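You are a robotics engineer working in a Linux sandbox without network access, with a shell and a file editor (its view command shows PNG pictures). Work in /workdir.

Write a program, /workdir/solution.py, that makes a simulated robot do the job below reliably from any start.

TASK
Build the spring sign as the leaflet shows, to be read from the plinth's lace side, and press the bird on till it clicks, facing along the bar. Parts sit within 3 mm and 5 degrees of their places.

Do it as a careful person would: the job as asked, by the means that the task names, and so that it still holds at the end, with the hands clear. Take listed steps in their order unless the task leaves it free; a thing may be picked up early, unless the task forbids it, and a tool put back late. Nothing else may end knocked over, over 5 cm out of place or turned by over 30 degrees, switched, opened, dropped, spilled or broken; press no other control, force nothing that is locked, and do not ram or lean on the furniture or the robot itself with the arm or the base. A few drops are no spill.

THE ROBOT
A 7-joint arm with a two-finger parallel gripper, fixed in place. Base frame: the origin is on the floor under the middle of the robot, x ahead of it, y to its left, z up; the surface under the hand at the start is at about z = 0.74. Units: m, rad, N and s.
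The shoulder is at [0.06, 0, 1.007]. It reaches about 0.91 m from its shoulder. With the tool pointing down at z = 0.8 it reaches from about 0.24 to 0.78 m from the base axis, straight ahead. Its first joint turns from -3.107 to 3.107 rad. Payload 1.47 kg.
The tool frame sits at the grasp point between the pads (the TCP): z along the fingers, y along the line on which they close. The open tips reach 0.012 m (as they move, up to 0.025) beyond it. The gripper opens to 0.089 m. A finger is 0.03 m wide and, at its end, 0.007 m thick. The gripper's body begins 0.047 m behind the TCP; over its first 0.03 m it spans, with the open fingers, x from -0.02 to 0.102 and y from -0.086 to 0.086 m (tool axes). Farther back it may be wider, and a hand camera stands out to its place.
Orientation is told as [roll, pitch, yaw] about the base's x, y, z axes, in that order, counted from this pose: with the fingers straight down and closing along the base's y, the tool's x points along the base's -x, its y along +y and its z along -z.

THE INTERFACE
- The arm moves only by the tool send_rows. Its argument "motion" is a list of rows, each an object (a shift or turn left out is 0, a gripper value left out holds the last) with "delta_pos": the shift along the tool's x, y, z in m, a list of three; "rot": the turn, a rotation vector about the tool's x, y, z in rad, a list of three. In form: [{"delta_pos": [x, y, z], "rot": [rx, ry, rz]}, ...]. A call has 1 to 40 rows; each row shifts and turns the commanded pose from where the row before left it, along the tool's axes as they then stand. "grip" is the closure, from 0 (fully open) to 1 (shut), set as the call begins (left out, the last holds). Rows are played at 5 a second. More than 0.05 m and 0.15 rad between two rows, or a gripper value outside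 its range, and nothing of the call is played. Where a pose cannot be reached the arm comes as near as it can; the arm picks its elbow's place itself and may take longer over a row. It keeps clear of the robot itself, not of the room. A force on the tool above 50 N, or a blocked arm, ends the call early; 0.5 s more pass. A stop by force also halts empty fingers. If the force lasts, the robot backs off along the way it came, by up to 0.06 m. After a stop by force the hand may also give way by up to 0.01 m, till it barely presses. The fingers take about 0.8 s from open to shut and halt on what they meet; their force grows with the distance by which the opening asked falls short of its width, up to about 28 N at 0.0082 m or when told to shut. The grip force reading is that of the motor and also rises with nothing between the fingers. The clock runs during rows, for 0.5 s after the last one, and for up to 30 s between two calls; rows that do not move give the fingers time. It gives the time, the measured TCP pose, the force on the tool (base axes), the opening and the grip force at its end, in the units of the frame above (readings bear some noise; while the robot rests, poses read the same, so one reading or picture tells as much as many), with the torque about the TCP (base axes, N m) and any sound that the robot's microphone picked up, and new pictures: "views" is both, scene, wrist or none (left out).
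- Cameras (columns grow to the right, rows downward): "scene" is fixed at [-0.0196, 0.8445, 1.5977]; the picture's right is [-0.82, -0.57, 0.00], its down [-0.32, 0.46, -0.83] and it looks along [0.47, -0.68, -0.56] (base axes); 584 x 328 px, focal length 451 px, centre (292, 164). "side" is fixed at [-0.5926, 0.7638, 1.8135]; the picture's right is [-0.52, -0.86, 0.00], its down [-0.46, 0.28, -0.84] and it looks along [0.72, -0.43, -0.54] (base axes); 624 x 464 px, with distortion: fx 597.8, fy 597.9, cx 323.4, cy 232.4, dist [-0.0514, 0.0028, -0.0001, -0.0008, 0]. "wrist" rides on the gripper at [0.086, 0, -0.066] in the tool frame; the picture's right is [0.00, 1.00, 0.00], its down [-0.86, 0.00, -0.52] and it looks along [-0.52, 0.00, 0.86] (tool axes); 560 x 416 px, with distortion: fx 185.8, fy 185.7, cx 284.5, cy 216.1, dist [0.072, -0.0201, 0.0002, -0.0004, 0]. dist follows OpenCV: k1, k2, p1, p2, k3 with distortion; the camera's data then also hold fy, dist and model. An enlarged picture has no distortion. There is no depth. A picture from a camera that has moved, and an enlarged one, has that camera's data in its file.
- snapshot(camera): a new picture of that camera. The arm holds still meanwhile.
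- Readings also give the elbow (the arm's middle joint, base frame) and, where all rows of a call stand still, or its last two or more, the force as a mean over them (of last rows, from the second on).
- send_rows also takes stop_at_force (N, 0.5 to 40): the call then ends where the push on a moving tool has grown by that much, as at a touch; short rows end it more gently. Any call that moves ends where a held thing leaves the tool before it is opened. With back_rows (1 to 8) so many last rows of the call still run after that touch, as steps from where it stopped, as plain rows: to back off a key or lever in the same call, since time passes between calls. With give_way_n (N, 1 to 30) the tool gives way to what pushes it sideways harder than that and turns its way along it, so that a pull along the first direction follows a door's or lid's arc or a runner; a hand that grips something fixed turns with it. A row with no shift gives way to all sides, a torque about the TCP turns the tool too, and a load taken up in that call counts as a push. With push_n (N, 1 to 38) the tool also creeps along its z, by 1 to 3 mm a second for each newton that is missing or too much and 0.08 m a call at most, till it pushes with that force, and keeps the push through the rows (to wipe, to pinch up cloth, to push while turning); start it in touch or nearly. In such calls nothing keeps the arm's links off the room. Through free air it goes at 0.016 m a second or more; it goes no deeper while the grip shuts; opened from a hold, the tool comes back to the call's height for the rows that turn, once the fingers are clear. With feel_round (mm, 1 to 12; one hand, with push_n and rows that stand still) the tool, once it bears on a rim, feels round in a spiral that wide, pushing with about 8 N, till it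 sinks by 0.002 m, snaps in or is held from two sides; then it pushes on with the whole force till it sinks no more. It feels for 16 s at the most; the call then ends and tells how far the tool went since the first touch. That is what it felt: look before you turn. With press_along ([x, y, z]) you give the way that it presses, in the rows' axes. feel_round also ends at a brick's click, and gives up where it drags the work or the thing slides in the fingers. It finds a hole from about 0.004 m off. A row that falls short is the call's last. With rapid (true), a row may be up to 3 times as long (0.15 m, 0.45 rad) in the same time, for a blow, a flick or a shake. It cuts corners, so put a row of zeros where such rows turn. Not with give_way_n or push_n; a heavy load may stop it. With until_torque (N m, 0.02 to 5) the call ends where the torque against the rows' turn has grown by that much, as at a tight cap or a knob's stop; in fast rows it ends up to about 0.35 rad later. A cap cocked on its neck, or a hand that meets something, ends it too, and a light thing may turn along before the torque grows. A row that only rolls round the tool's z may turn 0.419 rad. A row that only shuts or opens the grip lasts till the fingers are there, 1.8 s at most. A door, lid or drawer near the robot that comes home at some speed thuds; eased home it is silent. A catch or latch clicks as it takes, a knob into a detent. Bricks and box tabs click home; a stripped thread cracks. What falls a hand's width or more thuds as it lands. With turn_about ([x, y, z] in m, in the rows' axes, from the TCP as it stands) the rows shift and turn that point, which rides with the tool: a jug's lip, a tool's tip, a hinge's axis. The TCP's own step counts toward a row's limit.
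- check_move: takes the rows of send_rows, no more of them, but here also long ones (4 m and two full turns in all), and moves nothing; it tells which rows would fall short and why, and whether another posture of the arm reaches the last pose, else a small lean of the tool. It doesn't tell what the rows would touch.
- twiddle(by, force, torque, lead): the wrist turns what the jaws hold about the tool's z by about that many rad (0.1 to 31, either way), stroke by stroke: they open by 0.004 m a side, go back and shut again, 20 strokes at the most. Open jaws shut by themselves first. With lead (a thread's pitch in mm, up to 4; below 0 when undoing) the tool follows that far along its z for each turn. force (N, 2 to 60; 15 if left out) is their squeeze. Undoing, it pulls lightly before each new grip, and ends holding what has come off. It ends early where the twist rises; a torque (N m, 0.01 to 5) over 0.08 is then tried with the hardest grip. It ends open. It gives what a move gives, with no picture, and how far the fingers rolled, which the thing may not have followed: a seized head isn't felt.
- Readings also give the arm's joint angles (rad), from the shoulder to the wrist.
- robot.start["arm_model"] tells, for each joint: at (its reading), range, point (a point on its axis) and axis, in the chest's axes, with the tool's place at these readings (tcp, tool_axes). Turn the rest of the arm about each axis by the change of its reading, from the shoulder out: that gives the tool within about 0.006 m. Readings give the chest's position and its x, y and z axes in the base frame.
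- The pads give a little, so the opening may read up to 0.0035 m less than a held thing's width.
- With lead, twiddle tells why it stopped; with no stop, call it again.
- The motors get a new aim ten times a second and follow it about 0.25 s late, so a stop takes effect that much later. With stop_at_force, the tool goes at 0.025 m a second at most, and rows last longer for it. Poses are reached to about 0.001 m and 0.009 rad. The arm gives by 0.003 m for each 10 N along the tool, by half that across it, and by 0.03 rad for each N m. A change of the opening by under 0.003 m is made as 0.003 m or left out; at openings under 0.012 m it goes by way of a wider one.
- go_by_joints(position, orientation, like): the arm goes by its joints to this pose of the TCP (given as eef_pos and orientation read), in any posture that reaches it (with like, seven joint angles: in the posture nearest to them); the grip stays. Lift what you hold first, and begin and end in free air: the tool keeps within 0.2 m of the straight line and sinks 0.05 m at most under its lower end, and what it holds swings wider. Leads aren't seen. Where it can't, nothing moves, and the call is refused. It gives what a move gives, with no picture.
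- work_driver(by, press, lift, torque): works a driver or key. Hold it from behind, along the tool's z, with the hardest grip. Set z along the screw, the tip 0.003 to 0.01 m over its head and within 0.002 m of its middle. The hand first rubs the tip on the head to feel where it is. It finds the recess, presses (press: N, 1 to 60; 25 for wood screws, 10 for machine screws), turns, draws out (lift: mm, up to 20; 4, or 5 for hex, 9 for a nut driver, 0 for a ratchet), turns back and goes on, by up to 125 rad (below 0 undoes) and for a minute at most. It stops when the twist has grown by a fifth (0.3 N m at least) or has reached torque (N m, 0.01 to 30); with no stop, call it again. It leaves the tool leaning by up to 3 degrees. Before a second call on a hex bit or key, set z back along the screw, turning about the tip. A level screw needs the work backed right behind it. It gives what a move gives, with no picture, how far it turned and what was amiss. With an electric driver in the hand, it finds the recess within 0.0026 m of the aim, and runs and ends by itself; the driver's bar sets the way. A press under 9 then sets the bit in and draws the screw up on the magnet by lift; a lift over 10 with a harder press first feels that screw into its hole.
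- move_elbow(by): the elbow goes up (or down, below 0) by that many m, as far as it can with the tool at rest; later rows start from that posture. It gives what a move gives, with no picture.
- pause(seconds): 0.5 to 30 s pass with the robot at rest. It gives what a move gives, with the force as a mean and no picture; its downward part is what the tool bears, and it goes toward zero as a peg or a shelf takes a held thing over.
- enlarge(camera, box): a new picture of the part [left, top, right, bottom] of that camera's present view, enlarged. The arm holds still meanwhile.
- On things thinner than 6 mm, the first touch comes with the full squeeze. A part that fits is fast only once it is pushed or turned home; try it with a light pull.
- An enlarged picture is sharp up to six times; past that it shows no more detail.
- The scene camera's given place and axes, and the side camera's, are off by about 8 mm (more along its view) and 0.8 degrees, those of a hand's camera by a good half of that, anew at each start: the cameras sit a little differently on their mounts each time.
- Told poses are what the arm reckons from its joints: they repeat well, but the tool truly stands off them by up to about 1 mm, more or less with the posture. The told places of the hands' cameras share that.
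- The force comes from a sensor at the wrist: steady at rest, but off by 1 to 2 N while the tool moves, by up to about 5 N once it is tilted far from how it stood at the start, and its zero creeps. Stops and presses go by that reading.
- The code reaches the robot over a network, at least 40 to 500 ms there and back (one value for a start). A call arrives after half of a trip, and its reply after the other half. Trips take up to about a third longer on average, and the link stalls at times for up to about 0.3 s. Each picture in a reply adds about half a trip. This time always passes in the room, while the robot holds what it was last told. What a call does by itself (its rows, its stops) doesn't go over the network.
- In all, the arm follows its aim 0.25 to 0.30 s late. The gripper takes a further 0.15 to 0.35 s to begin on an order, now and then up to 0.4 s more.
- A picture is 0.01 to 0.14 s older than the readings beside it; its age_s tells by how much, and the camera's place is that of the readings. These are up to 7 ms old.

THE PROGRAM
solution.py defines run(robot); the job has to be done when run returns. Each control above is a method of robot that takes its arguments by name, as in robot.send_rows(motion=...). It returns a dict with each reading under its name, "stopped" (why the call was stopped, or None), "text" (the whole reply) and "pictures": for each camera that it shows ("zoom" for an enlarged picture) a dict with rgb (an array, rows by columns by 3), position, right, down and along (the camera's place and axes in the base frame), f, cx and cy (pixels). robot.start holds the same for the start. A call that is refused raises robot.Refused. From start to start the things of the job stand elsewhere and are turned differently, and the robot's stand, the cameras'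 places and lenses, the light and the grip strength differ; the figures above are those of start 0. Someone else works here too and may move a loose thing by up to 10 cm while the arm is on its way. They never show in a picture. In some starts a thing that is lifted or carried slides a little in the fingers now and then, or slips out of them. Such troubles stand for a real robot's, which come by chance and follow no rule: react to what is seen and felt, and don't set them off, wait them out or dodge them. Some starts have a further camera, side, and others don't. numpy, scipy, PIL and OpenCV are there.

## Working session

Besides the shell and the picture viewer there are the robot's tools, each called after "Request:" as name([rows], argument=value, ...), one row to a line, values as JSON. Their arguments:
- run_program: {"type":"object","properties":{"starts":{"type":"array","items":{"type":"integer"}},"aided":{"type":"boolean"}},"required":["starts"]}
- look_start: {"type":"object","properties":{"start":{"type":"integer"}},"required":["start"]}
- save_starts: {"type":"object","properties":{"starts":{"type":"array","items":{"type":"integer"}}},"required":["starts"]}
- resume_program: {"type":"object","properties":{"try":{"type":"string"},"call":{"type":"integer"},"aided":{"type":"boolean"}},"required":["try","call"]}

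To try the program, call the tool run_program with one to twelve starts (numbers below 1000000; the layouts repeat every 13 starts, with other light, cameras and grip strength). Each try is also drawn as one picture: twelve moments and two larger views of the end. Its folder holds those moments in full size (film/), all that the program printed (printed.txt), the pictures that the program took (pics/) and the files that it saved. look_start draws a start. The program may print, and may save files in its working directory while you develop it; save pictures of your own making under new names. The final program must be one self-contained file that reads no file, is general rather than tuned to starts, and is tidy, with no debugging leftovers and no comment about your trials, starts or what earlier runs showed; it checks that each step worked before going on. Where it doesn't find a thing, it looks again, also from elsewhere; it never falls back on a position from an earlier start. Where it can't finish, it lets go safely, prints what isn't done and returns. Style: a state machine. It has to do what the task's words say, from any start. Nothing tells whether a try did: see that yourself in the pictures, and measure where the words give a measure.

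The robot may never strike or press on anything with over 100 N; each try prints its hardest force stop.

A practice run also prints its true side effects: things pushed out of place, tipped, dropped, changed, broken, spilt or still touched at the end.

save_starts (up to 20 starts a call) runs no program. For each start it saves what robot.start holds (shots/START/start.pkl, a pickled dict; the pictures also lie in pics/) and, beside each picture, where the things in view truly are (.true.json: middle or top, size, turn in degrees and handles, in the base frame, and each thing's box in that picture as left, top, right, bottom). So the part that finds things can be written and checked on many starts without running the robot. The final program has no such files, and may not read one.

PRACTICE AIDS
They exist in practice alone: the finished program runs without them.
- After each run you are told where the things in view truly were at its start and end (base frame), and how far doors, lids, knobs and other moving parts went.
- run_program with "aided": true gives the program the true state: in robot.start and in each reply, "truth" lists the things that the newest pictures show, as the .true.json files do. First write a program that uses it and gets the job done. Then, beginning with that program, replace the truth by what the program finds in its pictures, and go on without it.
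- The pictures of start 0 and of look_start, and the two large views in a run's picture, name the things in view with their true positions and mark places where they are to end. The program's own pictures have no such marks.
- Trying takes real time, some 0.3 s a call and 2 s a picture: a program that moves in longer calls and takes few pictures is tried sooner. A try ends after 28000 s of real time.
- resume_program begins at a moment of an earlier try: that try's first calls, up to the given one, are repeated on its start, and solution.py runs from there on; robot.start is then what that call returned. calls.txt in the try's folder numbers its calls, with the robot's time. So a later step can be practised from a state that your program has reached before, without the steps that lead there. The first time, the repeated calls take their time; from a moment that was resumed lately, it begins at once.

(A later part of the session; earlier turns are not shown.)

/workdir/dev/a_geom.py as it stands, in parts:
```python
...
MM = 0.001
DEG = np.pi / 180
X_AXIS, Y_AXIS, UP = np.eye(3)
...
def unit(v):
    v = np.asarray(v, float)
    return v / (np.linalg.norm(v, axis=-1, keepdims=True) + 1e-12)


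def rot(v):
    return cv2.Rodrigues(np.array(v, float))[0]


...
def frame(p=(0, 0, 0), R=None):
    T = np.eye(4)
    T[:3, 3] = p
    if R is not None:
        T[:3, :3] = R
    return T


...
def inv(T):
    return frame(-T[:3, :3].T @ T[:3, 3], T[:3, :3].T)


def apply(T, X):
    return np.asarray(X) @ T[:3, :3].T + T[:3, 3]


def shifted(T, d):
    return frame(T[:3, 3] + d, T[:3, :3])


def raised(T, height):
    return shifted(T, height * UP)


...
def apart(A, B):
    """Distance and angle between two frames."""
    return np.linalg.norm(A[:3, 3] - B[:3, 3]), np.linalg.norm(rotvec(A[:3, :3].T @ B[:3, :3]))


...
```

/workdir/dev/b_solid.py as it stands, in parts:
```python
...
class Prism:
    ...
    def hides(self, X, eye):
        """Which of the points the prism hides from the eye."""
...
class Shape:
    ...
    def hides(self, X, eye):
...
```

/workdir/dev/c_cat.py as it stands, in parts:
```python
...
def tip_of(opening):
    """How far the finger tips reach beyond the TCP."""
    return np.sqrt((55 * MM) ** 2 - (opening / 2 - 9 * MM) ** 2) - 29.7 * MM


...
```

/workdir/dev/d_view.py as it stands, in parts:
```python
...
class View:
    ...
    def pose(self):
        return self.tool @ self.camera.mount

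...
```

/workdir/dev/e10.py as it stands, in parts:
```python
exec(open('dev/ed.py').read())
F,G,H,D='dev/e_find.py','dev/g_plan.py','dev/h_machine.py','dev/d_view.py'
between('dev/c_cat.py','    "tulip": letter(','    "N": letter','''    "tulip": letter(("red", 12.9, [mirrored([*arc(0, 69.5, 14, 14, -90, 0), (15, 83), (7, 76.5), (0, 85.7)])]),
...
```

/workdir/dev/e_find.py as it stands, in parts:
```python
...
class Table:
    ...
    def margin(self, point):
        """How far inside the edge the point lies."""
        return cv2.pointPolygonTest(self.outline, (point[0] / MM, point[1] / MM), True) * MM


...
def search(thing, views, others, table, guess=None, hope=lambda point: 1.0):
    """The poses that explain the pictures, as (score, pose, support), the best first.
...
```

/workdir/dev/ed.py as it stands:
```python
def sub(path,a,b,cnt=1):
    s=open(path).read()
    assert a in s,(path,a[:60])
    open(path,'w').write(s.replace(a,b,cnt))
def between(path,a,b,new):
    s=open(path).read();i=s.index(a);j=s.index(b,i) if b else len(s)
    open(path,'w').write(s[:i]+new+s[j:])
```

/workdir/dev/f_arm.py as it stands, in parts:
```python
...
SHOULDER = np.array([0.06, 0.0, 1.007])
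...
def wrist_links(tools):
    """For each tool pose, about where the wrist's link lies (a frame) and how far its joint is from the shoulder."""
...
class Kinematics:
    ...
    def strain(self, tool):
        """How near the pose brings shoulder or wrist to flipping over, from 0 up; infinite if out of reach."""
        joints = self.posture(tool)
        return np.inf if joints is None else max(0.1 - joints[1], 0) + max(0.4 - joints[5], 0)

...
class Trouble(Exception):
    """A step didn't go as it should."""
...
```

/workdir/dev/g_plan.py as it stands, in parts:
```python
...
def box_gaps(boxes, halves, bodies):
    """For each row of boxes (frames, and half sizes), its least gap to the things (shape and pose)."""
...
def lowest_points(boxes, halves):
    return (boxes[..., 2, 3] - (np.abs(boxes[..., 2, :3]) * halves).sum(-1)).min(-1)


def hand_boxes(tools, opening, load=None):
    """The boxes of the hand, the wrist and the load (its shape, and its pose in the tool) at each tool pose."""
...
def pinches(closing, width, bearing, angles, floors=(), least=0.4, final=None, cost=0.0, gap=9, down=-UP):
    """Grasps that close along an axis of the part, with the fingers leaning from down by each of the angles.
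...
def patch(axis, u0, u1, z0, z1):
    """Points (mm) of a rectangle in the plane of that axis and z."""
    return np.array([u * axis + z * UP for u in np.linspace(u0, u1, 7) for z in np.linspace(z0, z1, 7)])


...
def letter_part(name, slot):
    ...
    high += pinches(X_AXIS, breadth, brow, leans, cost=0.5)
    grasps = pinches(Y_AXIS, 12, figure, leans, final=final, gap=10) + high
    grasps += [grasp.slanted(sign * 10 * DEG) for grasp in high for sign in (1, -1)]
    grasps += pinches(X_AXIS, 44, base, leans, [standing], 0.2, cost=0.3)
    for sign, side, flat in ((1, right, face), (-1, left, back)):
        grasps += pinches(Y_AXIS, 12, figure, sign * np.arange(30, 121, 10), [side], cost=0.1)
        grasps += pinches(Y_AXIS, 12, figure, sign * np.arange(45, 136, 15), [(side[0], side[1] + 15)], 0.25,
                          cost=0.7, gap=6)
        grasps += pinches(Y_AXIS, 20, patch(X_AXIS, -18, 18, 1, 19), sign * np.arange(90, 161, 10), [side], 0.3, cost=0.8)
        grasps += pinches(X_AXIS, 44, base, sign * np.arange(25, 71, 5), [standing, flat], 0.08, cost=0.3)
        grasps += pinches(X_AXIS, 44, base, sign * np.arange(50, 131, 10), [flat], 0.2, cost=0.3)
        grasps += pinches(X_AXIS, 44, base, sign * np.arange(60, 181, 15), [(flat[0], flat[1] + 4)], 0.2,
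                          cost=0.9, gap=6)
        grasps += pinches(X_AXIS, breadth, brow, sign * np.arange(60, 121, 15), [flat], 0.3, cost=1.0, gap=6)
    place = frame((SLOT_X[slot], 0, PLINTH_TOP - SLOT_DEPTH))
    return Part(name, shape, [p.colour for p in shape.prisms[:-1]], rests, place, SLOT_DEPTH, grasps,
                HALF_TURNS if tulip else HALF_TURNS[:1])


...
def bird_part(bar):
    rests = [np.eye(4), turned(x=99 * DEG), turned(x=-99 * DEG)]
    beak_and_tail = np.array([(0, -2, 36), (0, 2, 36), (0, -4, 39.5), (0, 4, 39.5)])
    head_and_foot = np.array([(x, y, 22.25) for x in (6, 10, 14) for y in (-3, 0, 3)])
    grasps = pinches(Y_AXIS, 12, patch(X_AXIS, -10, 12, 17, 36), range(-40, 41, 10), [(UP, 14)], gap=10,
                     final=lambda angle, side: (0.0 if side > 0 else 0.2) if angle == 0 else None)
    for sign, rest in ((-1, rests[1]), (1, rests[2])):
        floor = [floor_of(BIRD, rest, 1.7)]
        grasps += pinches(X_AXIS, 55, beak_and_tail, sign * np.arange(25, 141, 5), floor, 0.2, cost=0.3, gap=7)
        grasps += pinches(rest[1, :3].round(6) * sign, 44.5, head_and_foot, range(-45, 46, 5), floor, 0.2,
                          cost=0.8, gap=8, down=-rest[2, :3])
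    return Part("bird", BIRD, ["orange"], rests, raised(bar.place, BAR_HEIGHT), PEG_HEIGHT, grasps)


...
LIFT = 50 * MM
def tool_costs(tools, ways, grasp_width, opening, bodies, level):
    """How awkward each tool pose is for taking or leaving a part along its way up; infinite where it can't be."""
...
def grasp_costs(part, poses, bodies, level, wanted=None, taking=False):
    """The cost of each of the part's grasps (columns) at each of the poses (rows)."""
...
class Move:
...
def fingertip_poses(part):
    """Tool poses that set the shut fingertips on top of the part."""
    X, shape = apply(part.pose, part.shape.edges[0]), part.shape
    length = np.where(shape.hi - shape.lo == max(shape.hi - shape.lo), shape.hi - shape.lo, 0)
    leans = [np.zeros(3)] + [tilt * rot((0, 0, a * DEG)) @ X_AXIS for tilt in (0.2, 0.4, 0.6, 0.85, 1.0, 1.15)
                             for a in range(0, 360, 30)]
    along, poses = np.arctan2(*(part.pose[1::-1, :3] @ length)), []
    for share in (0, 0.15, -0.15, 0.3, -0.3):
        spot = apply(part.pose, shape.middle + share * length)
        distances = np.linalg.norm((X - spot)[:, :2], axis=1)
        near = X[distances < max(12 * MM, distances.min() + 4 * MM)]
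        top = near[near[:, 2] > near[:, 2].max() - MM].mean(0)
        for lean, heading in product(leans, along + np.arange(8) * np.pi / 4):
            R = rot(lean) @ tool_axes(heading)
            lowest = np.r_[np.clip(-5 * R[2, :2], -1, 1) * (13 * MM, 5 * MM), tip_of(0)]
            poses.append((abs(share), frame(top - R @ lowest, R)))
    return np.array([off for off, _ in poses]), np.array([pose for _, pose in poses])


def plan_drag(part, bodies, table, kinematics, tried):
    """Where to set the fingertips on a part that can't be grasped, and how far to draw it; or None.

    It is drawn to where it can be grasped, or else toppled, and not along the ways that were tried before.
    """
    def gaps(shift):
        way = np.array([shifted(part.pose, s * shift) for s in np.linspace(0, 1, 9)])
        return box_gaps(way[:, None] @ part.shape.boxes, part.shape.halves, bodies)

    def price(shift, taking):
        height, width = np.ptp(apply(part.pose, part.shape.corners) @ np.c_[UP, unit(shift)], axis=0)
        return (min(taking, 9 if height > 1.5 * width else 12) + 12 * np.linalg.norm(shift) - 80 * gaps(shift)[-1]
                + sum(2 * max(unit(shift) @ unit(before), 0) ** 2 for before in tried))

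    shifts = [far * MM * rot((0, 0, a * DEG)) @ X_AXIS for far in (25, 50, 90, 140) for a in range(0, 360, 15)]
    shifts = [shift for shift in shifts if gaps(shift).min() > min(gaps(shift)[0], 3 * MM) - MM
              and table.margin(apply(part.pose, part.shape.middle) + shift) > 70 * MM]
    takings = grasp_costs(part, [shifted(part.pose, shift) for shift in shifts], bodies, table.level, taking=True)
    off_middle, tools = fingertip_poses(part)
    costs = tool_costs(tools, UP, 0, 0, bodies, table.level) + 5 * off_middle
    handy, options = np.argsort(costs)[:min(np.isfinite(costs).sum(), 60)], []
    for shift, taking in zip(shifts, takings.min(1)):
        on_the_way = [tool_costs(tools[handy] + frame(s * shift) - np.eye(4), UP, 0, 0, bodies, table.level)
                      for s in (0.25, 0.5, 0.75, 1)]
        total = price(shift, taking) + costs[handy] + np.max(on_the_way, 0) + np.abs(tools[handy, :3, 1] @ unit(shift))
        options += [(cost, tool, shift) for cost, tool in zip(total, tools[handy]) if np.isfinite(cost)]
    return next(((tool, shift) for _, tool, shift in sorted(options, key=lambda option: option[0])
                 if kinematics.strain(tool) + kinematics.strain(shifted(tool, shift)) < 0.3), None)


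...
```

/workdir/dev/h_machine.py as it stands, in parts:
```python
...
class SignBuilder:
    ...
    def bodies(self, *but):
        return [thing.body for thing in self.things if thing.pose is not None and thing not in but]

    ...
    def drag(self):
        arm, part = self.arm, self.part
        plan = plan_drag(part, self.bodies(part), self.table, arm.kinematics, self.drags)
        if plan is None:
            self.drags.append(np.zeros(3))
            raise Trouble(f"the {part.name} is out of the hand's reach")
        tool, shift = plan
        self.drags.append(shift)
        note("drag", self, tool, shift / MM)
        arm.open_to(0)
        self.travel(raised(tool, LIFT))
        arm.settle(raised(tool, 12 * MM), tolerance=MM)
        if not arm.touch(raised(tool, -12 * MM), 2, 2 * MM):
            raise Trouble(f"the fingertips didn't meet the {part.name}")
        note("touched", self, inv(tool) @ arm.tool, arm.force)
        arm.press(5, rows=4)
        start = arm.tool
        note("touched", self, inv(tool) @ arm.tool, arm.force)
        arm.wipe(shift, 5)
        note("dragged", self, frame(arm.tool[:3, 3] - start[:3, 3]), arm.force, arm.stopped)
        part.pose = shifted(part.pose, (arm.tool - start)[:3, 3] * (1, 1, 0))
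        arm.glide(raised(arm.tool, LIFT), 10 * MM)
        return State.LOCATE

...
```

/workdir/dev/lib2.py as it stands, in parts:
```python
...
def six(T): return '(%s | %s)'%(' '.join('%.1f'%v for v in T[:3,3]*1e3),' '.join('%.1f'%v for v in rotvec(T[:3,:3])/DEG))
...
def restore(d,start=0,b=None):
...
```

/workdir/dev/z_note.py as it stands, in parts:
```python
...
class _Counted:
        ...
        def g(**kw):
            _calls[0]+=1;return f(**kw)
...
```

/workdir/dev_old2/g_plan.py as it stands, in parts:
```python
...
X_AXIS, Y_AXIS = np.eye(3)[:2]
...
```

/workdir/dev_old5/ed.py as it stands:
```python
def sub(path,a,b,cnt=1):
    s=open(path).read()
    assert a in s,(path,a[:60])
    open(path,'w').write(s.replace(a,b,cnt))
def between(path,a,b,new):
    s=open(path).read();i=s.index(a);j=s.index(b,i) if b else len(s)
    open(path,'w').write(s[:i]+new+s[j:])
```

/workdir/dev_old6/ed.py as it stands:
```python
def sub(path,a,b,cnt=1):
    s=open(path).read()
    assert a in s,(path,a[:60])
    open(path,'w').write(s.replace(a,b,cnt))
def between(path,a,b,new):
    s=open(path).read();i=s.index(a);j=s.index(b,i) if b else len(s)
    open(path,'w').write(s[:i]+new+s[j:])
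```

View /workdir/v/b.png

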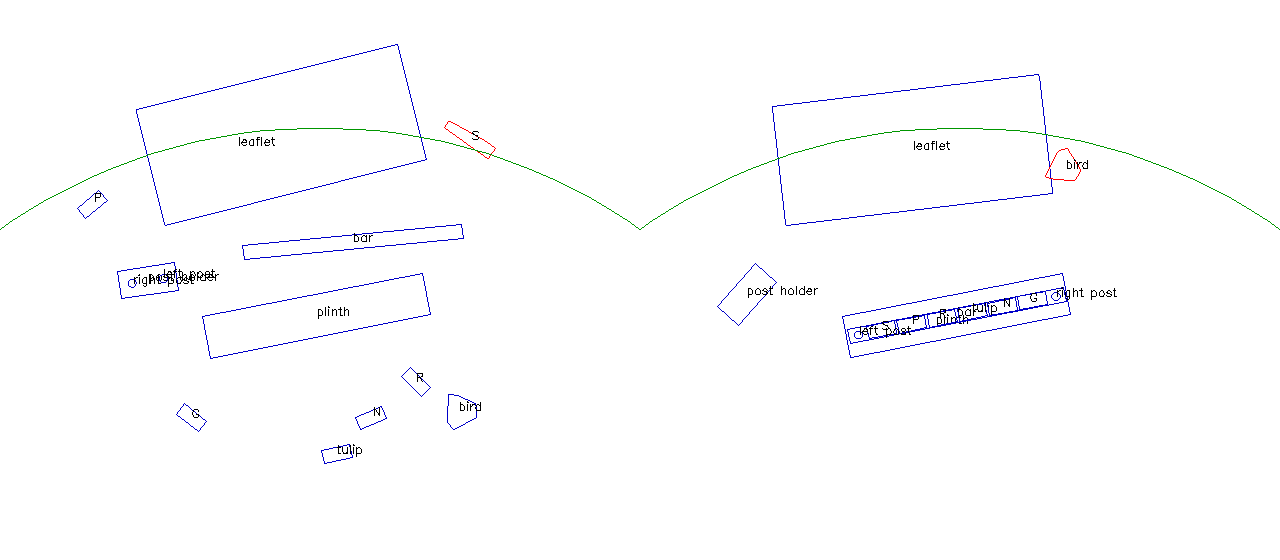

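```bash
cd /workdir && cat > dev/t49.py <<'E'
exec(open('/workdir/dev/lib2.py').read())
for st,call in((86,61),(86,75),(86,116),(86,129)):
    S=pickle.load(open(f'/workdir/runs/040_start{st}/states.pkl','rb'))
    k=min((c for c in S if c>=call));name,d=S[k];b=restore(d,st);part=b.part;bodies=b.bodies(part);table=b.table;kin=b.arm.kinematics
    off,tools=fingertip_poses(part);costs=tool_costs(tools,UP,0,0,bodies,table.level)+5*off
    h=np.argsort(costs)[:min(np.isfinite(costs).sum(),60)]
    print(st,k,name,six(part.pose),'finite',np.isfinite(costs).sum(),'reach',sum(np.isfinite(kin.strain(t)) for t in tools[h]),'strain<.3',sum(kin.strain(t)<.3 for t in tools[h]))
    for i in h[:4]: print('   ',round(costs[i],2),six(tools[i]),kin.strain(tools[i]),wrist_links(tools[i][None])[1])
    for a in range(150,226,15):
      out=[]
      for far in (50,90,140):
        shift=far*MM*rot((0,0,a*DEG))@X_AXIS
        way=np.array([shifted(part.pose,s*shift) for s in np.linspace(0,1,9)]);g=box_gaps(way[:,None]@part.shape.boxes,part.shape.halves,bodies)
        ow=np.max([tool_costs(tools[h]+frame(s*shift)-np.eye(4),UP,0,0,bodies,table.level) for s in(.25,.5,.75,1)],0) if len(h) else np.array([np.inf])
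        tk=grasp_costs(part,[shifted(part.pose,shift)],bodies,table.level,taking=True).min()
        out.append('%d: gap %.0f way %.1f(%d) take %.1f'%(far,g.min()*1e3,ow.min(),np.isfinite(ow).sum(),tk))
      print('  ',a,' | '.join(out))
E
python3 dev/t49.py
```

```text
86 61 DRAG (906.8 -193.9 757.2 | -41.4 82.1 42.0) finite 21 reach 21 strain<.3 9
    1.41 (901.2 -185.4 797.9 | -100.5 86.6 -54.9) 0.4120908670511837 [0.63]
    1.41 (901.2 -185.4 797.9 | 84.5 98.1 46.1) 0.4124960415041583 [0.63]
    1.44 (904.0 -184.5 800.2 | -106.6 91.9 -48.3) 0.16049895607305642 [0.64]
    1.44 (904.0 -184.5 800.2 | 89.9 104.3 40.7) 0.1610449783022075 [0.64]
   150 50: gap -29 way 0.8(17) take inf | 90: gap -35 way 1.3(10) take inf | 140: gap -33 way 0.5(8) take 2.2
   165 50: gap -31 way 0.6(18) take inf | 90: gap -34 way 0.5(9) take inf | 140: gap -33 way 0.8(8) take inf
   180 50: gap -25 way 0.5(20) take inf | 90: gap -30 way 0.4(12) take inf | 140: gap -27 way 1.8(4) take inf
   195 50: gap -17 way 0.5(20) take inf | 90: gap -20 way 0.4(12) take inf | 140: gap -18 way 1.8(5) take inf
   210 50: gap -7 way 0.5(20) take inf | 90: gap -8 way 0.4(18) take inf | 140: gap -8 way 0.3(13) take inf
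   225 50: gap 5 way 0.5(20) take inf | 90: gap 5 way 0.5(20) take inf | 140: gap 4 way 0.4(18) take inf
86 75 DRAG (894.4 -241.1 761.9 | -42.4 84.9 40.5) finite 68 reach 60 strain<.3 19
    0.69 (899.4 -208.2 803.8 | -55.9 112.4 -30.5) 0.3617335665444341 [0.63]
    0.69 (899.4 -208.2 803.8 | 125.0 62.1 68.3) 0.36200395062290286 [0.63]
    0.71 (897.8 -214.7 803.9 | 80.9 92.9 12.9) 0.3282550810301032 [0.64]
    0.71 (897.8 -214.7 803.9 | -112.6 98.1 -80.1) 0.3280001464982286 [0.64]
   150 50: gap -16 way 0.4(52) take inf | 90: gap -20 way 0.3(48) take inf | 140: gap -17 way 0.3(29) take 2.1
   165 50: gap -5 way 0.4(52) take inf | 90: gap -8 way 0.3(47) take inf | 140: gap -25 way 1.0(16) take inf
   180 50: gap 7 way 0.4(52) take inf | 90: gap 6 way 0.3(47) take inf | 140: gap -14 way 0.8(16) take inf
   195 50: gap 19 way 0.5(57) take inf | 90: gap 19 way 0.4(47) take inf | 140: gap 11 way 0.3(34) take inf
   210 50: gap 24 way 0.5(59) take inf | 90: gap 25 way 0.4(54) take inf | 140: gap 24 way 0.3(41) take inf
   225 50: gap 27 way 0.5(59) take inf | 90: gap 27 way 0.4(59) take inf | 140: gap 28 way 0.4(56) take inf
86 116 DRAG (890.6 -268.5 761.3 | -45.7 83.4 44.0) finite 65 reach 60 strain<.3 21
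    0.72 (893.5 -230.6 797.8 | 111.1 60.8 36.0) 0.35225607489221467 [0.64]
    0.72 (893.5 -230.6 797.8 | -65.7 120.2 -63.9) 0.3522982471216197 [0.64]
    0.72 (892.7 -240.0 804.0 | 77.1 95.8 10.3) 0.3508879976513408 [0.64]
    0.72 (892.7 -240.0 804.0 | -117.6 94.7 -81.5) 0.35058360168720903 [0.64]
   150 50: gap 6 way 0.5(45) take inf | 90: gap 1 way 0.3(40) take inf | 140: gap -16 way 1.0(6) take inf
   165 50: gap 17 way 0.5(49) take inf | 90: gap 15 way 0.3(38) take inf | 140: gap -17 way 1.0(6) take inf
   180 50: gap 29 way 0.5(56) take inf | 90: gap 28 way 0.3(38) take inf | 140: gap -5 way 0.3(19) take inf
   195 50: gap 40 way 0.5(60) take inf | 90: gap 40 way 0.4(50) take inf | 140: gap 19 way 0.3(33) take inf
   210 50: gap 40 way 0.5(60) take inf | 90: gap 40 way 0.4(57) take inf | 140: gap 40 way 0.3(48) take inf
   225 50: gap 40 way 0.5(60) take inf | 90: gap 40 way 0.5(57) take inf | 140: gap 40 way 0.4(57) take inf
86 129 RECOVER (898.8 -246.3 761.4 | -45.8 83.4 44.1) finite 52 reach 52 strain<.3 4
    0.73 (901.4 -211.1 802.9 | -60.5 110.5 -33.1) 0.3410706671711405 [0.64]
    0.73 (901.4 -211.1 802.9 | 121.3 66.4 66.3) 0.3413874508802331 [0.64]
    0.76 (900.8 -217.8 804.0 | 77.1 95.9 10.3) 0.30538406341369484 [0.64]
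    0.76 (900.8 -217.8 804.0 | -117.7 94.6 -81.5) 0.3050775949099497 [0.64]
   150 50: gap -14 way 0.5(35) take inf | 90: gap -18 way 0.4(30) take inf | 140: gap -16 way 0.4(12) take inf
   165 50: gap -3 way 0.5(36) take inf | 90: gap -6 way 0.4(30) take inf | 140: gap -23 way inf(0) take inf
   180 50: gap 9 way 0.5(40) take inf | 90: gap 8 way 0.4(32) take inf | 140: gap -10 way inf(0) take inf
   195 50: gap 21 way 0.5(48) take inf | 90: gap 21 way 0.4(33) take inf | 140: gap 13 way 0.4(21) take inf
   210 50: gap 24 way 0.5(52) take inf | 90: gap 24 way 0.4(47) take inf | 140: gap 25 way 0.4(35) take inf
   225 50: gap 27 way 0.6(52) take inf | 90: gap 27 way 0.5(50) take inf | 140: gap 29 way 0.4(49) take inf
```

```bash
cd /workdir && cp -r dev dev_old7 && python3 - <<'E'
exec(open('dev/ed.py').read())
g='dev/g_plan.py';h='dev/h_machine.py'
sub(g,'''        grasps += pinches(Y_AXIS, 20, patch(X_AXIS, -18, 18, 1, 19), sign * np.arange(90, 161, 10), [side], 0.3, cost=0.8)
''','''        grasps += pinches(Y_AXIS, 20, patch(X_AXIS, -18, 18, 1, 19), sign * np.arange(90, 161, 10), [side], 0.3,
                          cost=0.8)
''')
sub(g,'''        top = near[near[:, 2] > near[:, 2].max() - MM].mean(0)
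''','''        top = near[near[:, 2] > near[:, 2].max() - MM].mean(0)
        beneath, overhead = apply(inv(part.pose), [np.r_[spot[:2], top[2] - 9 * MM], spot + UP])
        if shape.hides(beneath[None], overhead)[0]:    # a face gives a better hold than an edge
            top[:2] = spot[:2]
''')
sub(g,'''    It is drawn to where it can be grasped, or else toppled, and not along the ways that were tried before.
    """
''','''    It is drawn to where it can be grasped, or else toppled or drawn nearer, and not as was tried from here before.
    """
    middle = apply(part.pose, part.shape.middle)
    failed = [shift for pose, shift in tried if apart(pose, part.pose)[0] < 15 * MM]

''')
sub(g,'''        return (min(taking, 9 if height > 1.5 * width else 12) + 12 * np.linalg.norm(shift) - 80 * gaps(shift)[-1]
                + sum(2 * max(unit(shift) @ unit(before), 0) ** 2 for before in tried))
''','''        beyond = max(np.linalg.norm((middle + shift - SHOULDER)[:2]) - 0.68, 0)
        return (min(taking, (9 if height > 1.5 * width else 12) + 60 * beyond) + 12 * np.linalg.norm(shift)
                - 80 * gaps(shift)[-1] + sum(2 * max(unit(shift) @ unit(before), 0) ** 2 for before in failed))
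''')
sub(g,"table.margin(apply(part.pose, part.shape.middle) + shift) > 70 * MM]","table.margin(middle + shift) > 70 * MM]")
sub(h,'''        if plan is None:
            self.drags.append(np.zeros(3))
            raise Trouble(f"the {part.name} is out of the hand's reach")
        tool, shift = plan
        self.drags.append(shift)
''','''        tool, shift = plan or (None, np.zeros(3))
        self.drags.append((part.pose, shift))
        if plan is None:
            raise Trouble(f"the {part.name} is out of the hand's reach")
''')
E
cat > dev/t50.py <<'E'
exec(open('/workdir/dev/lib2.py').read())
for run,st,call in(('040',86,61),('040',86,75),('040',86,116),('040',86,129),('040',85,573),('040',85,601),('040',85,858),('040',83,236)):
    S=pickle.load(open(f'/workdir/runs/{run}_start{st}/states.pkl','rb'))
    k=min((c for c in S if c>=call));name,d=S[k];b=restore(d,st);part=b.part;t=time.time()
    p=plan_drag(part,b.bodies(part),b.table,b.arm.kinematics,[])
    print(st,k,name,six(part.pose),p and (six(p[0]),p[1]*1e3,'tilt %.0f'%(np.arccos(-p[0][2,2])/DEG),apply(inv(part.pose),apply(p[0],tip_of(0)*UP))*1e3),'%.1fs'%(time.time()-t))
E
python3 dev/t50.py
```

```text
86 61 DRAG (906.8 -193.9 757.2 | -41.4 82.1 42.0) ('(907.1 -184.2 805.6 | -144.1 47.5 -65.2)', array([ -70.  , -121.24,    0.  ]), 'tilt 49', array([-32.01,  -9.32,  19.45])) 2.2s
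86 75 DRAG (894.4 -241.1 761.9 | -42.4 84.9 40.5) ('(894.8 -228.6 809.4 | 160.7 11.1 72.7)', array([-35.36, -35.36,   0.  ]), 'tilt 49', array([-32.04,  -7.51,  20.11])) 5.9s
86 116 DRAG (890.6 -268.5 761.3 | -45.7 83.4 44.0) ('(888.6 -246.2 807.4 | 128.2 70.1 58.0)', array([-98.99, -98.99,   0.  ]), 'tilt 49', array([-30.75,  -1.85,  26.63])) 5.7s
86 129 RECOVER (898.8 -246.3 761.4 | -45.8 83.4 44.1) None 8.4s
85 573 DRAG (856.6 -183.0 752.5 | -96.0 27.8 -23.8) ('(856.1 -169.9 786.5 | -140.3 -15.6 -70.6)', array([-98.99, -98.99,   0.  ]), 'tilt 57', array([  2.18, -24.97,  25.47])) 1.9s
85 601 DRAG (862.4 -186.7 752.5 | -99.0 3.4 -2.9) ('(852.6 -172.7 786.1 | -140.9 -52.8 -81.1)', array([-77.94, -45.  ,   0.  ]), 'tilt 57', array([  6.4 , -24.01,  21.34])) 2.6s
85 858 DRAG (894.6 -173.2 751.0 | -91.3 -27.4 16.5) ('(864.7 -171.6 781.8 | -123.9 18.4 -63.6)', array([-121.24,  -70.  ,    0.  ]), 'tilt 66', array([ -1.08, -22.35,  14.39])) 1.3s
83 236 RECOVER (905.7 379.0 751.1 | -31.3 113.7 -106.8) None 1.3s
```

```bash
cd /workdir && python3 mkresume.py 040 85 573 DRAG "b.drags=[];b.cleared=[]" && head -3 runs/040_start85/calls.txt && sed -n '572,575p' runs/040_start85/calls.txt | cut -c1-120
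```

```text
DRAG
1 8.7 s send_rows
2 8.8 s enlarge
3 11.2 s send_rows
572 1032.8 s send_rows
573 1032.9 s enlarge
574 1041.9 s send_rows
575 1046.6 s send_rows
```

Request:
resume_program(try="040_start85", call=573)

```text
start 85: the program ran to its end; ended at 1621 s after 256 calls; force stops 0; side effects: none; picture: runs/041_start85/film.png
truly, at the start (base frame, m): pink letter middle [0.597, -0.405, 0.782], turned -148.0 degrees; yellow letter middle [0.42, 0.15, 0.782], turned -131.0 degrees; teal letter middle [0.523, -0.121, 0.782], turned -20.0 degrees; wooden tulip middle [0.487, 0.278, 0.783], turned 31.0 degrees; purple letter middle [0.669, -0.257, 0.782], turned 23.0 degrees; blue letter middle [0.745, 0.4, 0.782], turned -85.0 degrees; sign post middle [0.651, 0.35, 0.806], turned -42.0 degrees; sign post middle [0.688, 0.316, 0.806], turned -42.0 degrees; hello bar middle [0.699, -0.01, 0.762], turned -79.0 degrees; wooden bird middle [0.8, -0.219, 0.749], turned -40.0 degrees; sign plinth middle [0.637, 0.005, 0.756], turned -79.0 degrees; post holder middle [0.669, 0.333, 0.752], turned -42.0 degrees
truly, at the end (base frame, m): pink letter middle [0.615, 0.122, 0.798], turned -79.0 degrees; yellow letter middle [0.624, 0.075, 0.798], turned -79.0 degrees; teal letter middle [0.633, 0.028, 0.798], turned -79.0 degrees; wooden tulip middle [0.642, -0.019, 0.799], turned -79.0 degrees; purple letter middle [0.651, -0.066, 0.798], turned -79.0 degrees; blue letter middle [0.661, -0.113, 0.798], turned -79.0 degrees; sign post middle [0.607, 0.159, 0.816], turned -100.0 degrees; sign post middle [0.667, -0.15, 0.816], turned 22.0 degrees; hello bar middle [0.636, 0.005, 0.884], turned -79.0 degrees; wooden bird middle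 [0.878, -0.215, 0.749], turned 0.0 degrees; sign plinth middle [0.637, 0.005, 0.756], turned -79.0 degrees
Trouble while trying to draw a part that can't be grasped into the open: the bird is out of the hand's reach
Trouble while trying to draw a part that can't be grasped into the open: the bird is out of the hand's reach
Trouble while trying to draw a part that can't be grasped into the open: the bird is out of the hand's reach
Trouble while trying to draw a part that can't be grasped into the open: the bird is out of the hand's reach
Trouble while trying to draw a part that can't be grasped into the open: the bird is out of the hand's reach
Not done: bird.
```

```bash
cd /workdir && ./nt 041 85 | cut -c1-150 | sed -n 1,50p
```

```text
293 c574 drag bird: (856.1 -169.9 786.5 | -140.3 -15.6 -70.6) [-99. -99.   0.]
297 c578 touched bird: (-3.0 1.6 2.1 | 0.1 0.1 0.2) [-2.7 -0.1 -0.6]
297 c579 touched bird: (-3.0 1.9 2.1 | 0 0.5 0.1) [-4.5  1.1  6. ]
    wiped [ 846.  -176.7  784. ] F [-1.6  5.   6.5]
    wiped [ 832.  -193.2  785.9] F [-4.7  2.1  7. ]
    wiped [ 818.4 -207.2  780. ] F [-2.8 -0.1 -0.9]
    wiped [ 806.3 -219.8  769.8] F [-3.   0.  -0.9]
299 c583 dragged bird: (-50.2 -49.0 -12.6 | 0 0 0) [-3.   0.  -0.9] 
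303 c589 located bird: lead 0.60 (857.9 -185.2 752.5 | -99.0 0.3 -0.3) #1 #2
306 c589 planned bird: none
311 c589 drag bird: (847.3 -171.8 786.3 | -137.5 0.5 -64.9) [-77.9 -45.    0. ]
315 c593 touched bird: (-3.0 2.6 2.6 | 0 0 0.2) [-3.1 -0.1 -0.3]
316 c594 touched bird: (-2.8 2.9 2.7 | 0.1 0.4 0.1) [-4.9  0.8  5.7]
    wiped [ 833.3 -181.7  781.2] F [-1.7 -0.1  4.4]
    wiped [ 816.4 -189.6  772.8] F [-2.9 -0.1 -0.9]
    wiped [ 803.2 -197.5  766.3] F [-0.7  1.7  4.5]
317 c597 dragged bird: (-44.7 -24.9 -15.3 | 0 0 0) [-0.7  1.7  4.5] 
321 c603 located bird: lead 0.61 (859.6 -185.3 752.5 | -99.0 0.2 -0.2) #3 #4
323 c603 planned bird: none
328 c603 drag bird: (848.9 -171.9 786.3 | -137.6 0.3 -65.0) [-86.9 -23.3   0. ]
331 c607 touched bird: (-3.2 2.0 2.8 | 0.2 0.1 -0.2) [-2.9 -0.6 -0.2]
332 c608 touched bird: (-2.8 2.4 3.1 | -0.1 0.6 0) [-5.5  0.5  6. ]
    wiped [ 832.2 -178.8  780. ] F [-2.3 -1.4  3.2]
    wiped [ 813.9 -180.7  771.4] F [-2.6 -0.3 -0.6]
333 c610 dragged bird: (-35.9 -8.6 -10.2 | 0 0 0) [-2.6 -0.3 -0.6] 
337 c616 located bird: lead 0.55 (858.7 -186.6 752.5 | -99.0 2.9 -2.5) #5 #6
338 c616 planned bird: none
343 c616 drag bird: (848.7 -172.6 786.2 | -140.9 -53.5 -81.3) [ -70.  -121.2    0. ]
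347 c620 touched bird: (-1.2 -0.8 0.7 | -0.2 -0.2 -0.1) [-2.6  0.   0.3]
348 c621 touched bird: (-2.0 0.4 1.6 | 0 0.1 -0.6) [-2.   0.1  4.2]
    wiped [ 841.  -185.3  787.4] F [-3.2  3.   8.7]
    wiped [ 831.2 -202.1  787.1] F [-2.6  1.   3.6]
    wiped [ 821.8 -217.9  777.3] F [-2.8 -0.1 -0.7]
    wiped [ 813.5 -232.6  766.6] F [-2.8 -0.3 -0.3]
350 c625 dragged bird: (-35.9 -59.5 -17.1 | 0 0 0) [-2.8 -0.3 -0.3] 
355 c631 located bird: lead 0.57 (856.7 -189.6 752.5 | -99.0 1.7 -1.6) #7 #8
357 c631 planned bird: none
361 c631 drag bird: (846.8 -176.6 786.3 | -137.1 2.5 -64.2) [-86.9 -23.3   0. ]
365 c635 touched bird: (-4.1 1.4 1.9 | -0.2 -0.6 0.2) [-3.  -0.2 -0.3]
366 c636 touched bird: (-3.5 1.8 2.2 | 0.1 -0.1 0) [-6.3  0.5  6.7]
    wiped [ 829.4 -183.5  779.8] F [-1.8 -2.2  3.4]
    wiped [ 811.5 -185.7  772.6] F [-2.5 -0.3 -0.8]
367 c638 dragged bird: (-34.9 -9.3 -9.2 | 0 0 0) [-2.5 -0.3 -0.8] 
371 c644 located bird: lead 0.54 (859.7 -186.9 752.5 | -98.9 4.7 -4.1) #9 #10
372 c644 planned bird: none
377 c644 drag bird: (850.3 -172.8 786.0 | -141.1 -50.6 -80.6) [ -70.  -121.2    0. ]
382 c650 touched bird: (-1.2 0 1.9 | -0.4 -0.3 0) [-2.6 -0.2  0. ]
382 c651 touched bird: (-2.4 0.3 3.2 | -0.7 -0.1 -0.2) [-2.4  0.   3.7]
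    wiped [ 843.7 -182.5  784.2] F [-2.9  5.   6.4]
    wiped [ 835.  -198.2  785. ] F [-2.8  4.5  6.3]
```

```bash
cd /workdir && cat > dev/t51.py <<'E'
import re,glob,numpy as np
from scipy.spatial.transform import Rotation as R
rows=[]
for f in sorted(glob.glob('/workdir/runs/*/notes.txt')):
    last={};pend=None
    for l in open(f):
        m=re.search(r'(located|drag|dragged) ([\w ]+): .*?\(([-\d. ]+)\|([-\d. ]+)\)',l)
        if not m: continue
        k,n=m.group(1),m.group(2);p=np.array(m.group(3).split(),float);r=np.array(m.group(4).split(),float)
        if k=='drag' and n in last: pend=[n,last[n],p,R.from_rotvec(r,degrees=True).as_matrix(),None]
        elif k=='dragged' and pend: pend[4]=p
        elif k=='located':
            if pend and pend[0]==n and pend[4] is not None:
                d=pend[4][:2];mv=(p-pend[1])[:2]
                rows.append((f.split('/')[-2],n,abs(pend[3][2,1]),abs(pend[3][2,0]),np.linalg.norm(d),mv@d/max(d@d,1),pend[1][2]))
            pend=None;last[n]=p
import collections
print(len(rows))
G=collections.defaultdict(list)
for r in rows:
    if r[4]>10: G[('bird' if r[1]=='bird' else 'post' if 'post' in r[1] else 'bar' if r[1]=='bar' else 'letter',round(r[2]*5)/5,round(r[3]*3)/3)].append(r[5])
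for k in sorted(G): print(k[0],'|y.z| %.1f |x.z| %.2f'%k[1:],len(G[k]),np.round(G[k][:12],1))
E
python3 dev/t51.py
```

```text
158
bar |y.z| 0.0 |x.z| 0.33 3 [1.  0.1 0.9]
bird |y.z| 0.0 |x.z| 0.00 51 [0.1 0.  0.  0.  0.  0.  0.1 0.  0.  0.  0.  0. ]
bird |y.z| 0.0 |x.z| 1.00 14 [ 0.   0.9 -0.  -0.  -0.  -0.  -0.  -0.  -0.  -0.  -0.  -0. ]
bird |y.z| 0.2 |x.z| 0.67 8 [-0.1 -0.2 -0.1 -0.1  0.   0.   0.1  0.2]
bird |y.z| 0.4 |x.z| 0.67 6 [ 0.  -0.   0.  -0.1 -0.   0. ]
bird |y.z| 0.8 |x.z| 0.00 2 [-0.  -0.1]
bird |y.z| 0.8 |x.z| 0.33 6 [ 0.  -0.   0.2  0.   0.  -0. ]
bird |y.z| 1.0 |x.z| 0.00 1 [-0.]
letter |y.z| 0.0 |x.z| 0.00 38 [ 0. -0.  0. -0. -0.  0. -0.  0.  0. -0. -0.  0.]
letter |y.z| 0.2 |x.z| 0.00 1 [1.]
letter |y.z| 0.2 |x.z| 0.33 1 [1.]
letter |y.z| 0.4 |x.z| 0.00 1 [1.]
letter |y.z| 0.4 |x.z| 0.67 3 [ 0.  -0.4  0.5]
letter |y.z| 0.6 |x.z| 0.33 19 [ 0.  0.  0.  0.  0.  0.  0.  0.  0.  0. -0.  0.]
letter |y.z| 0.8 |x.z| 0.00 4 [1.  1.  0.9 0.9]
```

```bash
cd /workdir && cat >> dev/t51.py <<'E'
print()
H=collections.defaultdict(list)
for r in rows: H[(r[0],r[1])].append(r)
for k,v in H.items(): print(k,len(v),'z %.0f'%v[0][6],' '.join('[%.1f %.1f %.0f %.1f]'%r[2:6] for r in v[:4]))
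E
python3 dev/t51.py | sed -n '/^$/,$p'
```

```text
('023_start47', 'P') 19 z 751 [0.3 0.7 89 0.0] [0.7 0.3 91 0.0] [0.7 0.3 90 0.0] [0.7 0.3 89 0.0]
('028_start51', 'tulip') 23 z 783 [0.0 0.0 91 0.0] [0.0 0.0 90 -0.0] [0.0 0.0 91 0.0] [0.0 0.0 90 -0.0]
('028_start53', 'bird') 26 z 782 [0.0 0.0 25 0.1] [0.0 0.0 25 0.0] [0.0 0.0 25 0.0] [0.0 0.0 25 0.0]
('028_start54', 'S') 15 z 784 [0.0 0.0 91 0.0] [0.0 0.0 90 0.0] [0.0 0.0 90 -0.0] [0.0 0.0 91 -0.0]
('028_start54', 'bird') 25 z 782 [0.0 0.0 24 0.0] [0.0 0.0 27 0.2] [0.0 0.0 25 0.0] [0.0 0.0 25 0.1]
('033_start56', 'S') 1 z 761 [0.4 0.1 87 1.0]
('033_start56', 'bar') 1 z 751 [0.0 0.2 25 1.0]
('033_start58', 'N') 1 z 762 [0.1 0.2 25 1.0]
('033_start60', 'bar') 2 z 751 [0.1 0.2 32 0.1] [0.1 0.2 48 0.9]
('038_start70', 'G') 1 z 762 [0.3 0.7 34 -0.4]
('040_start84', 'S') 1 z 762 [0.4 0.6 54 0.5]
('040_start85', 'bird') 26 z 752 [0.4 0.7 52 0.0] [0.1 0.7 37 -0.1] [0.2 0.8 19 -0.2] [0.2 0.8 34 -0.1]
('040_start86', 'S') 5 z 757 [0.7 0.1 49 1.0] [0.7 0.1 24 1.0] [0.6 0.5 50 0.1] [0.8 0.0 48 0.9]
('040_start91', 'S') 1 z 752 [0.2 0.3 25 1.0]
('041_start85', 'bird') 11 z 752 [0.4 0.7 51 -0.0] [0.4 0.7 37 0.0] [0.2 0.8 69 0.1] [0.4 0.7 36 -0.1]
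```

```bash
cd /workdir && sed -i 's/44.5, head_and_foot, range(-45, 46, 5), floor/44.5, head_and_foot, range(-65, 66, 5), floor/' dev/g_plan.py && cat > dev/t52.py <<'E'
exec(open('/workdir/dev/lib2.py').read())
for run,st,call in(('040',85,573),('040',85,601),('040',85,640),('041',85,589),('041',85,616)):
    S=pickle.load(open(f'/workdir/runs/{run}_start{st}/states.pkl','rb'))
    k=min((c for c in S if c>=call));name,d=S[k];b=restore(d,st);part=b.part;t=time.time()
    for bodies in (b.bodies(part),b.bodies(part,b.leaflet)):
        c=grasp_costs(part,[part.pose],bodies,b.level,taking=True)[0]
        print(st,k,six(part.pose),[(round(c[i],1),round(part.grasps[i].width*1e3),round(np.arccos(-(part.pose@part.grasps[i].tool)[2,2])/DEG),round(b.arm.kinematics.strain(part.pose@part.grasps[i].tool),2)) for i in np.argsort(c)[:4] if np.isfinite(c[i])])
part=b.part
for g in part.grasps:
    T=part.pose@g.tool
    if g.width<.05 and g.width>.04 and T[2,2]<-.2 and T[0,2]>.6 and T[2,0]>0: print(round(np.arccos(-T[2,2])/DEG),round(g.cost,2),wrist_links(T[None])[1],wrist_links(raised(T,LIFT)[None])[1],lowest_points(*hand_boxes([T],g.width))-b.level,box_gaps(*hand_boxes([T],g.opening),[b.leaflet.body]))
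E
python3 dev/t52.py
```

```text
85 573 (856.6 -183.0 752.5 | -96.0 27.8 -23.8) []
85 573 (856.6 -183.0 752.5 | -96.0 27.8 -23.8) []
85 601 (862.4 -186.7 752.5 | -99.0 3.4 -2.9) []
85 601 (862.4 -186.7 752.5 | -99.0 3.4 -2.9) []
85 640 (872.7 -181.8 752.5 | -99.0 0.4 -0.4) []
85 640 (872.7 -181.8 752.5 | -99.0 0.4 -0.4) []
85 589 (857.9 -185.2 752.5 | -99.0 0.3 -0.3) []
85 589 (857.9 -185.2 752.5 | -99.0 0.3 -0.3) []
85 616 (858.7 -186.6 752.5 | -99.0 2.9 -2.5) []
85 616 (858.7 -186.6 752.5 | -99.0 2.9 -2.5) []
40 0.95 [0.61] [0.61] [0.] [-0.01]
45 0.96 [0.61] [0.6] [0.] [-0.01]
50 0.95 [0.6] [0.59] [0.] [-0.01]
55 0.94 [0.6] [0.59] [0.] [-0.01]
60 0.93 [0.6] [0.58] [0.] [-0.01]
65 0.9 [0.6] [0.58] [-0.02] [-0.01]
```

```bash
cd /workdir && sed -i 's/44.5, head_and_foot, range(-65, 66, 5), floor/44.5, head_and_foot, range(-60, 61, 5), floor/' dev/g_plan.py && python3 - <<'E'
exec(open('dev/ed.py').read())
g='dev/g_plan.py'
sub(g,'''    costs = tool_costs(tools, UP, 0, 0, bodies, table.level) + 5 * off_middle
''','''    on_narrow_side = np.abs(tools[:, 2, 0])
    costs = tool_costs(tools, UP, 0, 0, bodies, table.level) + 5 * off_middle + 3 * on_narrow_side
''')
E
python3 dev/t50.py | cut -c1-200; python3 mkresume.py 040 86 61 DRAG "b.drags=[];b.cleared=[]"
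```

```text
86 61 DRAG (906.8 -193.9 757.2 | -41.4 82.1 42.0) ('(902.2 -186.9 800.1 | -106.6 91.9 -48.3)', array([-12.94, -48.3 ,   0.  ]), 'tilt 49', array([-26.52,  -6.99,  14.29])) 1.9s
86 75 DRAG (894.4 -241.1 761.9 | -42.4 84.9 40.5) ('(889.9 -233.8 803.8 | 90.5 103.9 41.0)', array([-45.  , -77.94,   0.  ]), 'tilt 49', array([-26.24,  -6.75,  13.27])) 4.7s
86 116 DRAG (890.6 -268.5 761.3 | -45.7 83.4 44.0) ('(888.6 -246.2 807.4 | 128.2 70.1 58.0)', array([-98.99, -98.99,   0.  ]), 'tilt 49', array([-30.75,  -1.85,  26.63])) 4.8s
86 129 RECOVER (898.8 -246.3 761.4 | -45.8 83.4 44.1) None 7.0s
85 573 DRAG (856.6 -183.0 752.5 | -96.0 27.8 -23.8) ('(859.5 -179.6 783.6 | -125.4 36.3 -49.4)', array([-98.99, -98.99,   0.  ]), 'tilt 57', array([ 10.25, -21.13,  19.67])) 1.8s
85 601 DRAG (862.4 -186.7 752.5 | -99.0 3.4 -2.9) ('(853.4 -181.3 780.6 | -116.3 52.9 -40.6)', array([-77.94, -45.  ,   0.  ]), 'tilt 57', array([  7.84, -17.18,  13.78])) 2.4s
85 858 DRAG (894.6 -173.2 751.0 | -91.3 -27.4 16.5) ('(853.1 -169.1 772.0 | -108.1 64.9 -33.4)', array([-63.64, -63.64,   0.  ]), 'tilt 57', array([-13.19, -11.14,  23.05])) 1.2s
83 236 RECOVER (905.7 379.0 751.1 | -31.3 113.7 -106.8) None 1.2s
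DRAG
```

Request:
resume_program(try="040_start86", call=61)

```text
start 86: the program ran to its end; ended at 1273 s after 495 calls; force stops 0; side effects: none; picture: runs/042_start86/film.png
truly, at the start (base frame, m): pink letter middle [0.855, -0.229, 0.782], turned 65.0 degrees; yellow letter middle [0.812, 0.355, 0.782], turned 130.0 degrees; teal letter middle [0.533, -0.15, 0.782], turned -135.0 degrees; wooden tulip middle [0.421, -0.026, 0.783], turned 103.0 degrees; purple letter middle [0.478, -0.08, 0.782], turned -67.0 degrees; blue letter middle [0.478, 0.2, 0.782], turned 52.0 degrees; sign post middle [0.689, 0.293, 0.806], turned -82.0 degrees; sign post middle [0.696, 0.243, 0.806], turned -82.0 degrees; hello bar middle [0.752, -0.053, 0.762], turned -85.0 degrees; wooden bird middle [0.488, -0.221, 0.749], turned -176.0 degrees; post holder middle [0.693, 0.268, 0.752], turned -82.0 degrees
truly, at the end (base frame, m): pink letter middle [0.615, 0.122, 0.798], turned -79.0 degrees; yellow letter middle [0.623, 0.075, 0.798], turned -79.0 degrees; teal letter middle [0.633, 0.028, 0.798], turned -79.0 degrees; wooden tulip middle [0.642, -0.019, 0.799], turned 101.0 degrees; purple letter middle [0.651, -0.066, 0.798], turned -79.0 degrees; blue letter middle [0.66, -0.113, 0.798], turned -79.0 degrees; sign post middle [0.667, -0.15, 0.816], turned 147.0 degrees; sign post middle [0.607, 0.159, 0.816], turned -34.0 degrees; hello bar middle [0.637, 0.005, 0.884], turned -79.0 degrees; wooden bird middle [0.637, 0.005, 0.92], turned -80.0 degrees; sign plinth middle [0.637, 0.004, 0.756], turned -79.0 degrees
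The sign is built.
```

```bash
cd /workdir && ./nt 042 86 'drag|located S|planned S' | cut -c1-130 | head -20; python3 mkresume.py 040 85 573 DRAG "b.drags=[];b.cleared=[];b.tries=20"
```

```text
 43 c62 drag S: (902.2 -186.9 800.1 | -106.6 91.9 -48.3) [-12.9 -48.3   0. ]
 50 c70 dragged S: (-11.9 -48.0 -0.4 | 0 0 0) [-1.3  0.8  5.5] 
 58 c76 located S: lead 0.31 (895.0 -241.8 761.9 | -42.9 84.6 41.2) #1 #2
 65 c76 planned S: none
 70 c76 drag S: (890.5 -234.9 804.0 | -106.8 91.7 -48.3) [-45.  -77.9   0. ]
 79 c86 dragged S: (-45.0 -77.8 -0.3 | 0 0 0) [ 0.7 -0.2  4.6] 
 83 c92 located S: lead 0.33 (851.5 -319.7 761.9 | -42.3 84.8 40.6) #3 #4
 87 c92 planned S: none
 93 c92 drag S: (856.6 -300.4 801.3 | -106.1 92.3 -48.0) [-121.2  -70.     0. ]
102 c105 dragged S: (-120.1 -68.0 0 | 0 0 0) [1.7 0.7 4.9] 
110 c111 located S: lead 0.28 (734.0 -386.5 761.9 | -41.9 85.0 40.2) #5 #6
113 c111 planned S: none
118 c111 drag S: (744.6 -365.5 804.1 | -115.3 101.2 -35.7) [-63.6  63.6   0. ]
127 c121 dragged S: (-63.8 62.0 0 | 0 0 0) [ 2.  -1.3  4.6] 
136 c127 located S: lead 0.33 (671.9 -325.6 761.9 | -41.8 85.0 40.2) #7 #8
139 c127 planned S: w12 final False cost 7.7 tilt 7>10 end (645.9 -255.2 761.8 | 90.7 52.4 -90.7)
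166 c147 located S: lead 0.27 (647.3 -255.3 761.3 | 93.0 53.2 -89.7) #12 #13
170 c147 planned S: w12 final False cost 4.1 tilt 52>40 end (620.0 -300.0 739.8 | 0 0 30.0)
201 c170 located S: lead 0.26 (620.9 -299.9 739.8 | -0.1 0 30.2) #17 #18
201 c170 planned S: w12 final True cost 0 tilt 0>0 end (613.6 122.8 755.7 | -0.1 -0.1 -78.8)
DRAG
```

Request:
resume_program(try="040_start85", call=573)

```text
start 85: the program ran to its end; ended at 1395 s after 141 calls; force stops 0; side effects: none; picture: runs/043_start85/film.png
truly, at the start (base frame, m): pink letter middle [0.597, -0.405, 0.782], turned -148.0 degrees; yellow letter middle [0.42, 0.15, 0.782], turned -131.0 degrees; teal letter middle [0.523, -0.121, 0.782], turned -20.0 degrees; wooden tulip middle [0.487, 0.278, 0.783], turned 31.0 degrees; purple letter middle [0.669, -0.257, 0.782], turned 23.0 degrees; blue letter middle [0.745, 0.4, 0.782], turned -85.0 degrees; sign post middle [0.651, 0.35, 0.806], turned -42.0 degrees; sign post middle [0.688, 0.316, 0.806], turned -42.0 degrees; hello bar middle [0.699, -0.01, 0.762], turned -79.0 degrees; wooden bird middle [0.8, -0.219, 0.749], turned -40.0 degrees; sign plinth middle [0.637, 0.005, 0.756], turned -79.0 degrees; post holder middle [0.669, 0.333, 0.752], turned -42.0 degrees
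truly, at the end (base frame, m): pink letter middle [0.615, 0.122, 0.798], turned -79.0 degrees; yellow letter middle [0.624, 0.075, 0.798], turned -79.0 degrees; teal letter middle [0.633, 0.028, 0.798], turned -79.0 degrees; wooden tulip middle [0.642, -0.019, 0.799], turned -79.0 degrees; purple letter middle [0.651, -0.066, 0.798], turned -79.0 degrees; blue letter middle [0.661, -0.113, 0.798], turned -79.0 degrees; sign post middle [0.607, 0.159, 0.816], turned -100.0 degrees; sign post middle [0.667, -0.15, 0.816], turned 22.0 degrees; hello bar middle [0.636, 0.005, 0.884], turned -79.0 degrees; wooden bird middle [0.822, -0.211, 0.749], turned -42.0 degrees; sign plinth middle [0.637, 0.005, 0.756], turned -79.0 degrees
Not done: bird.
```

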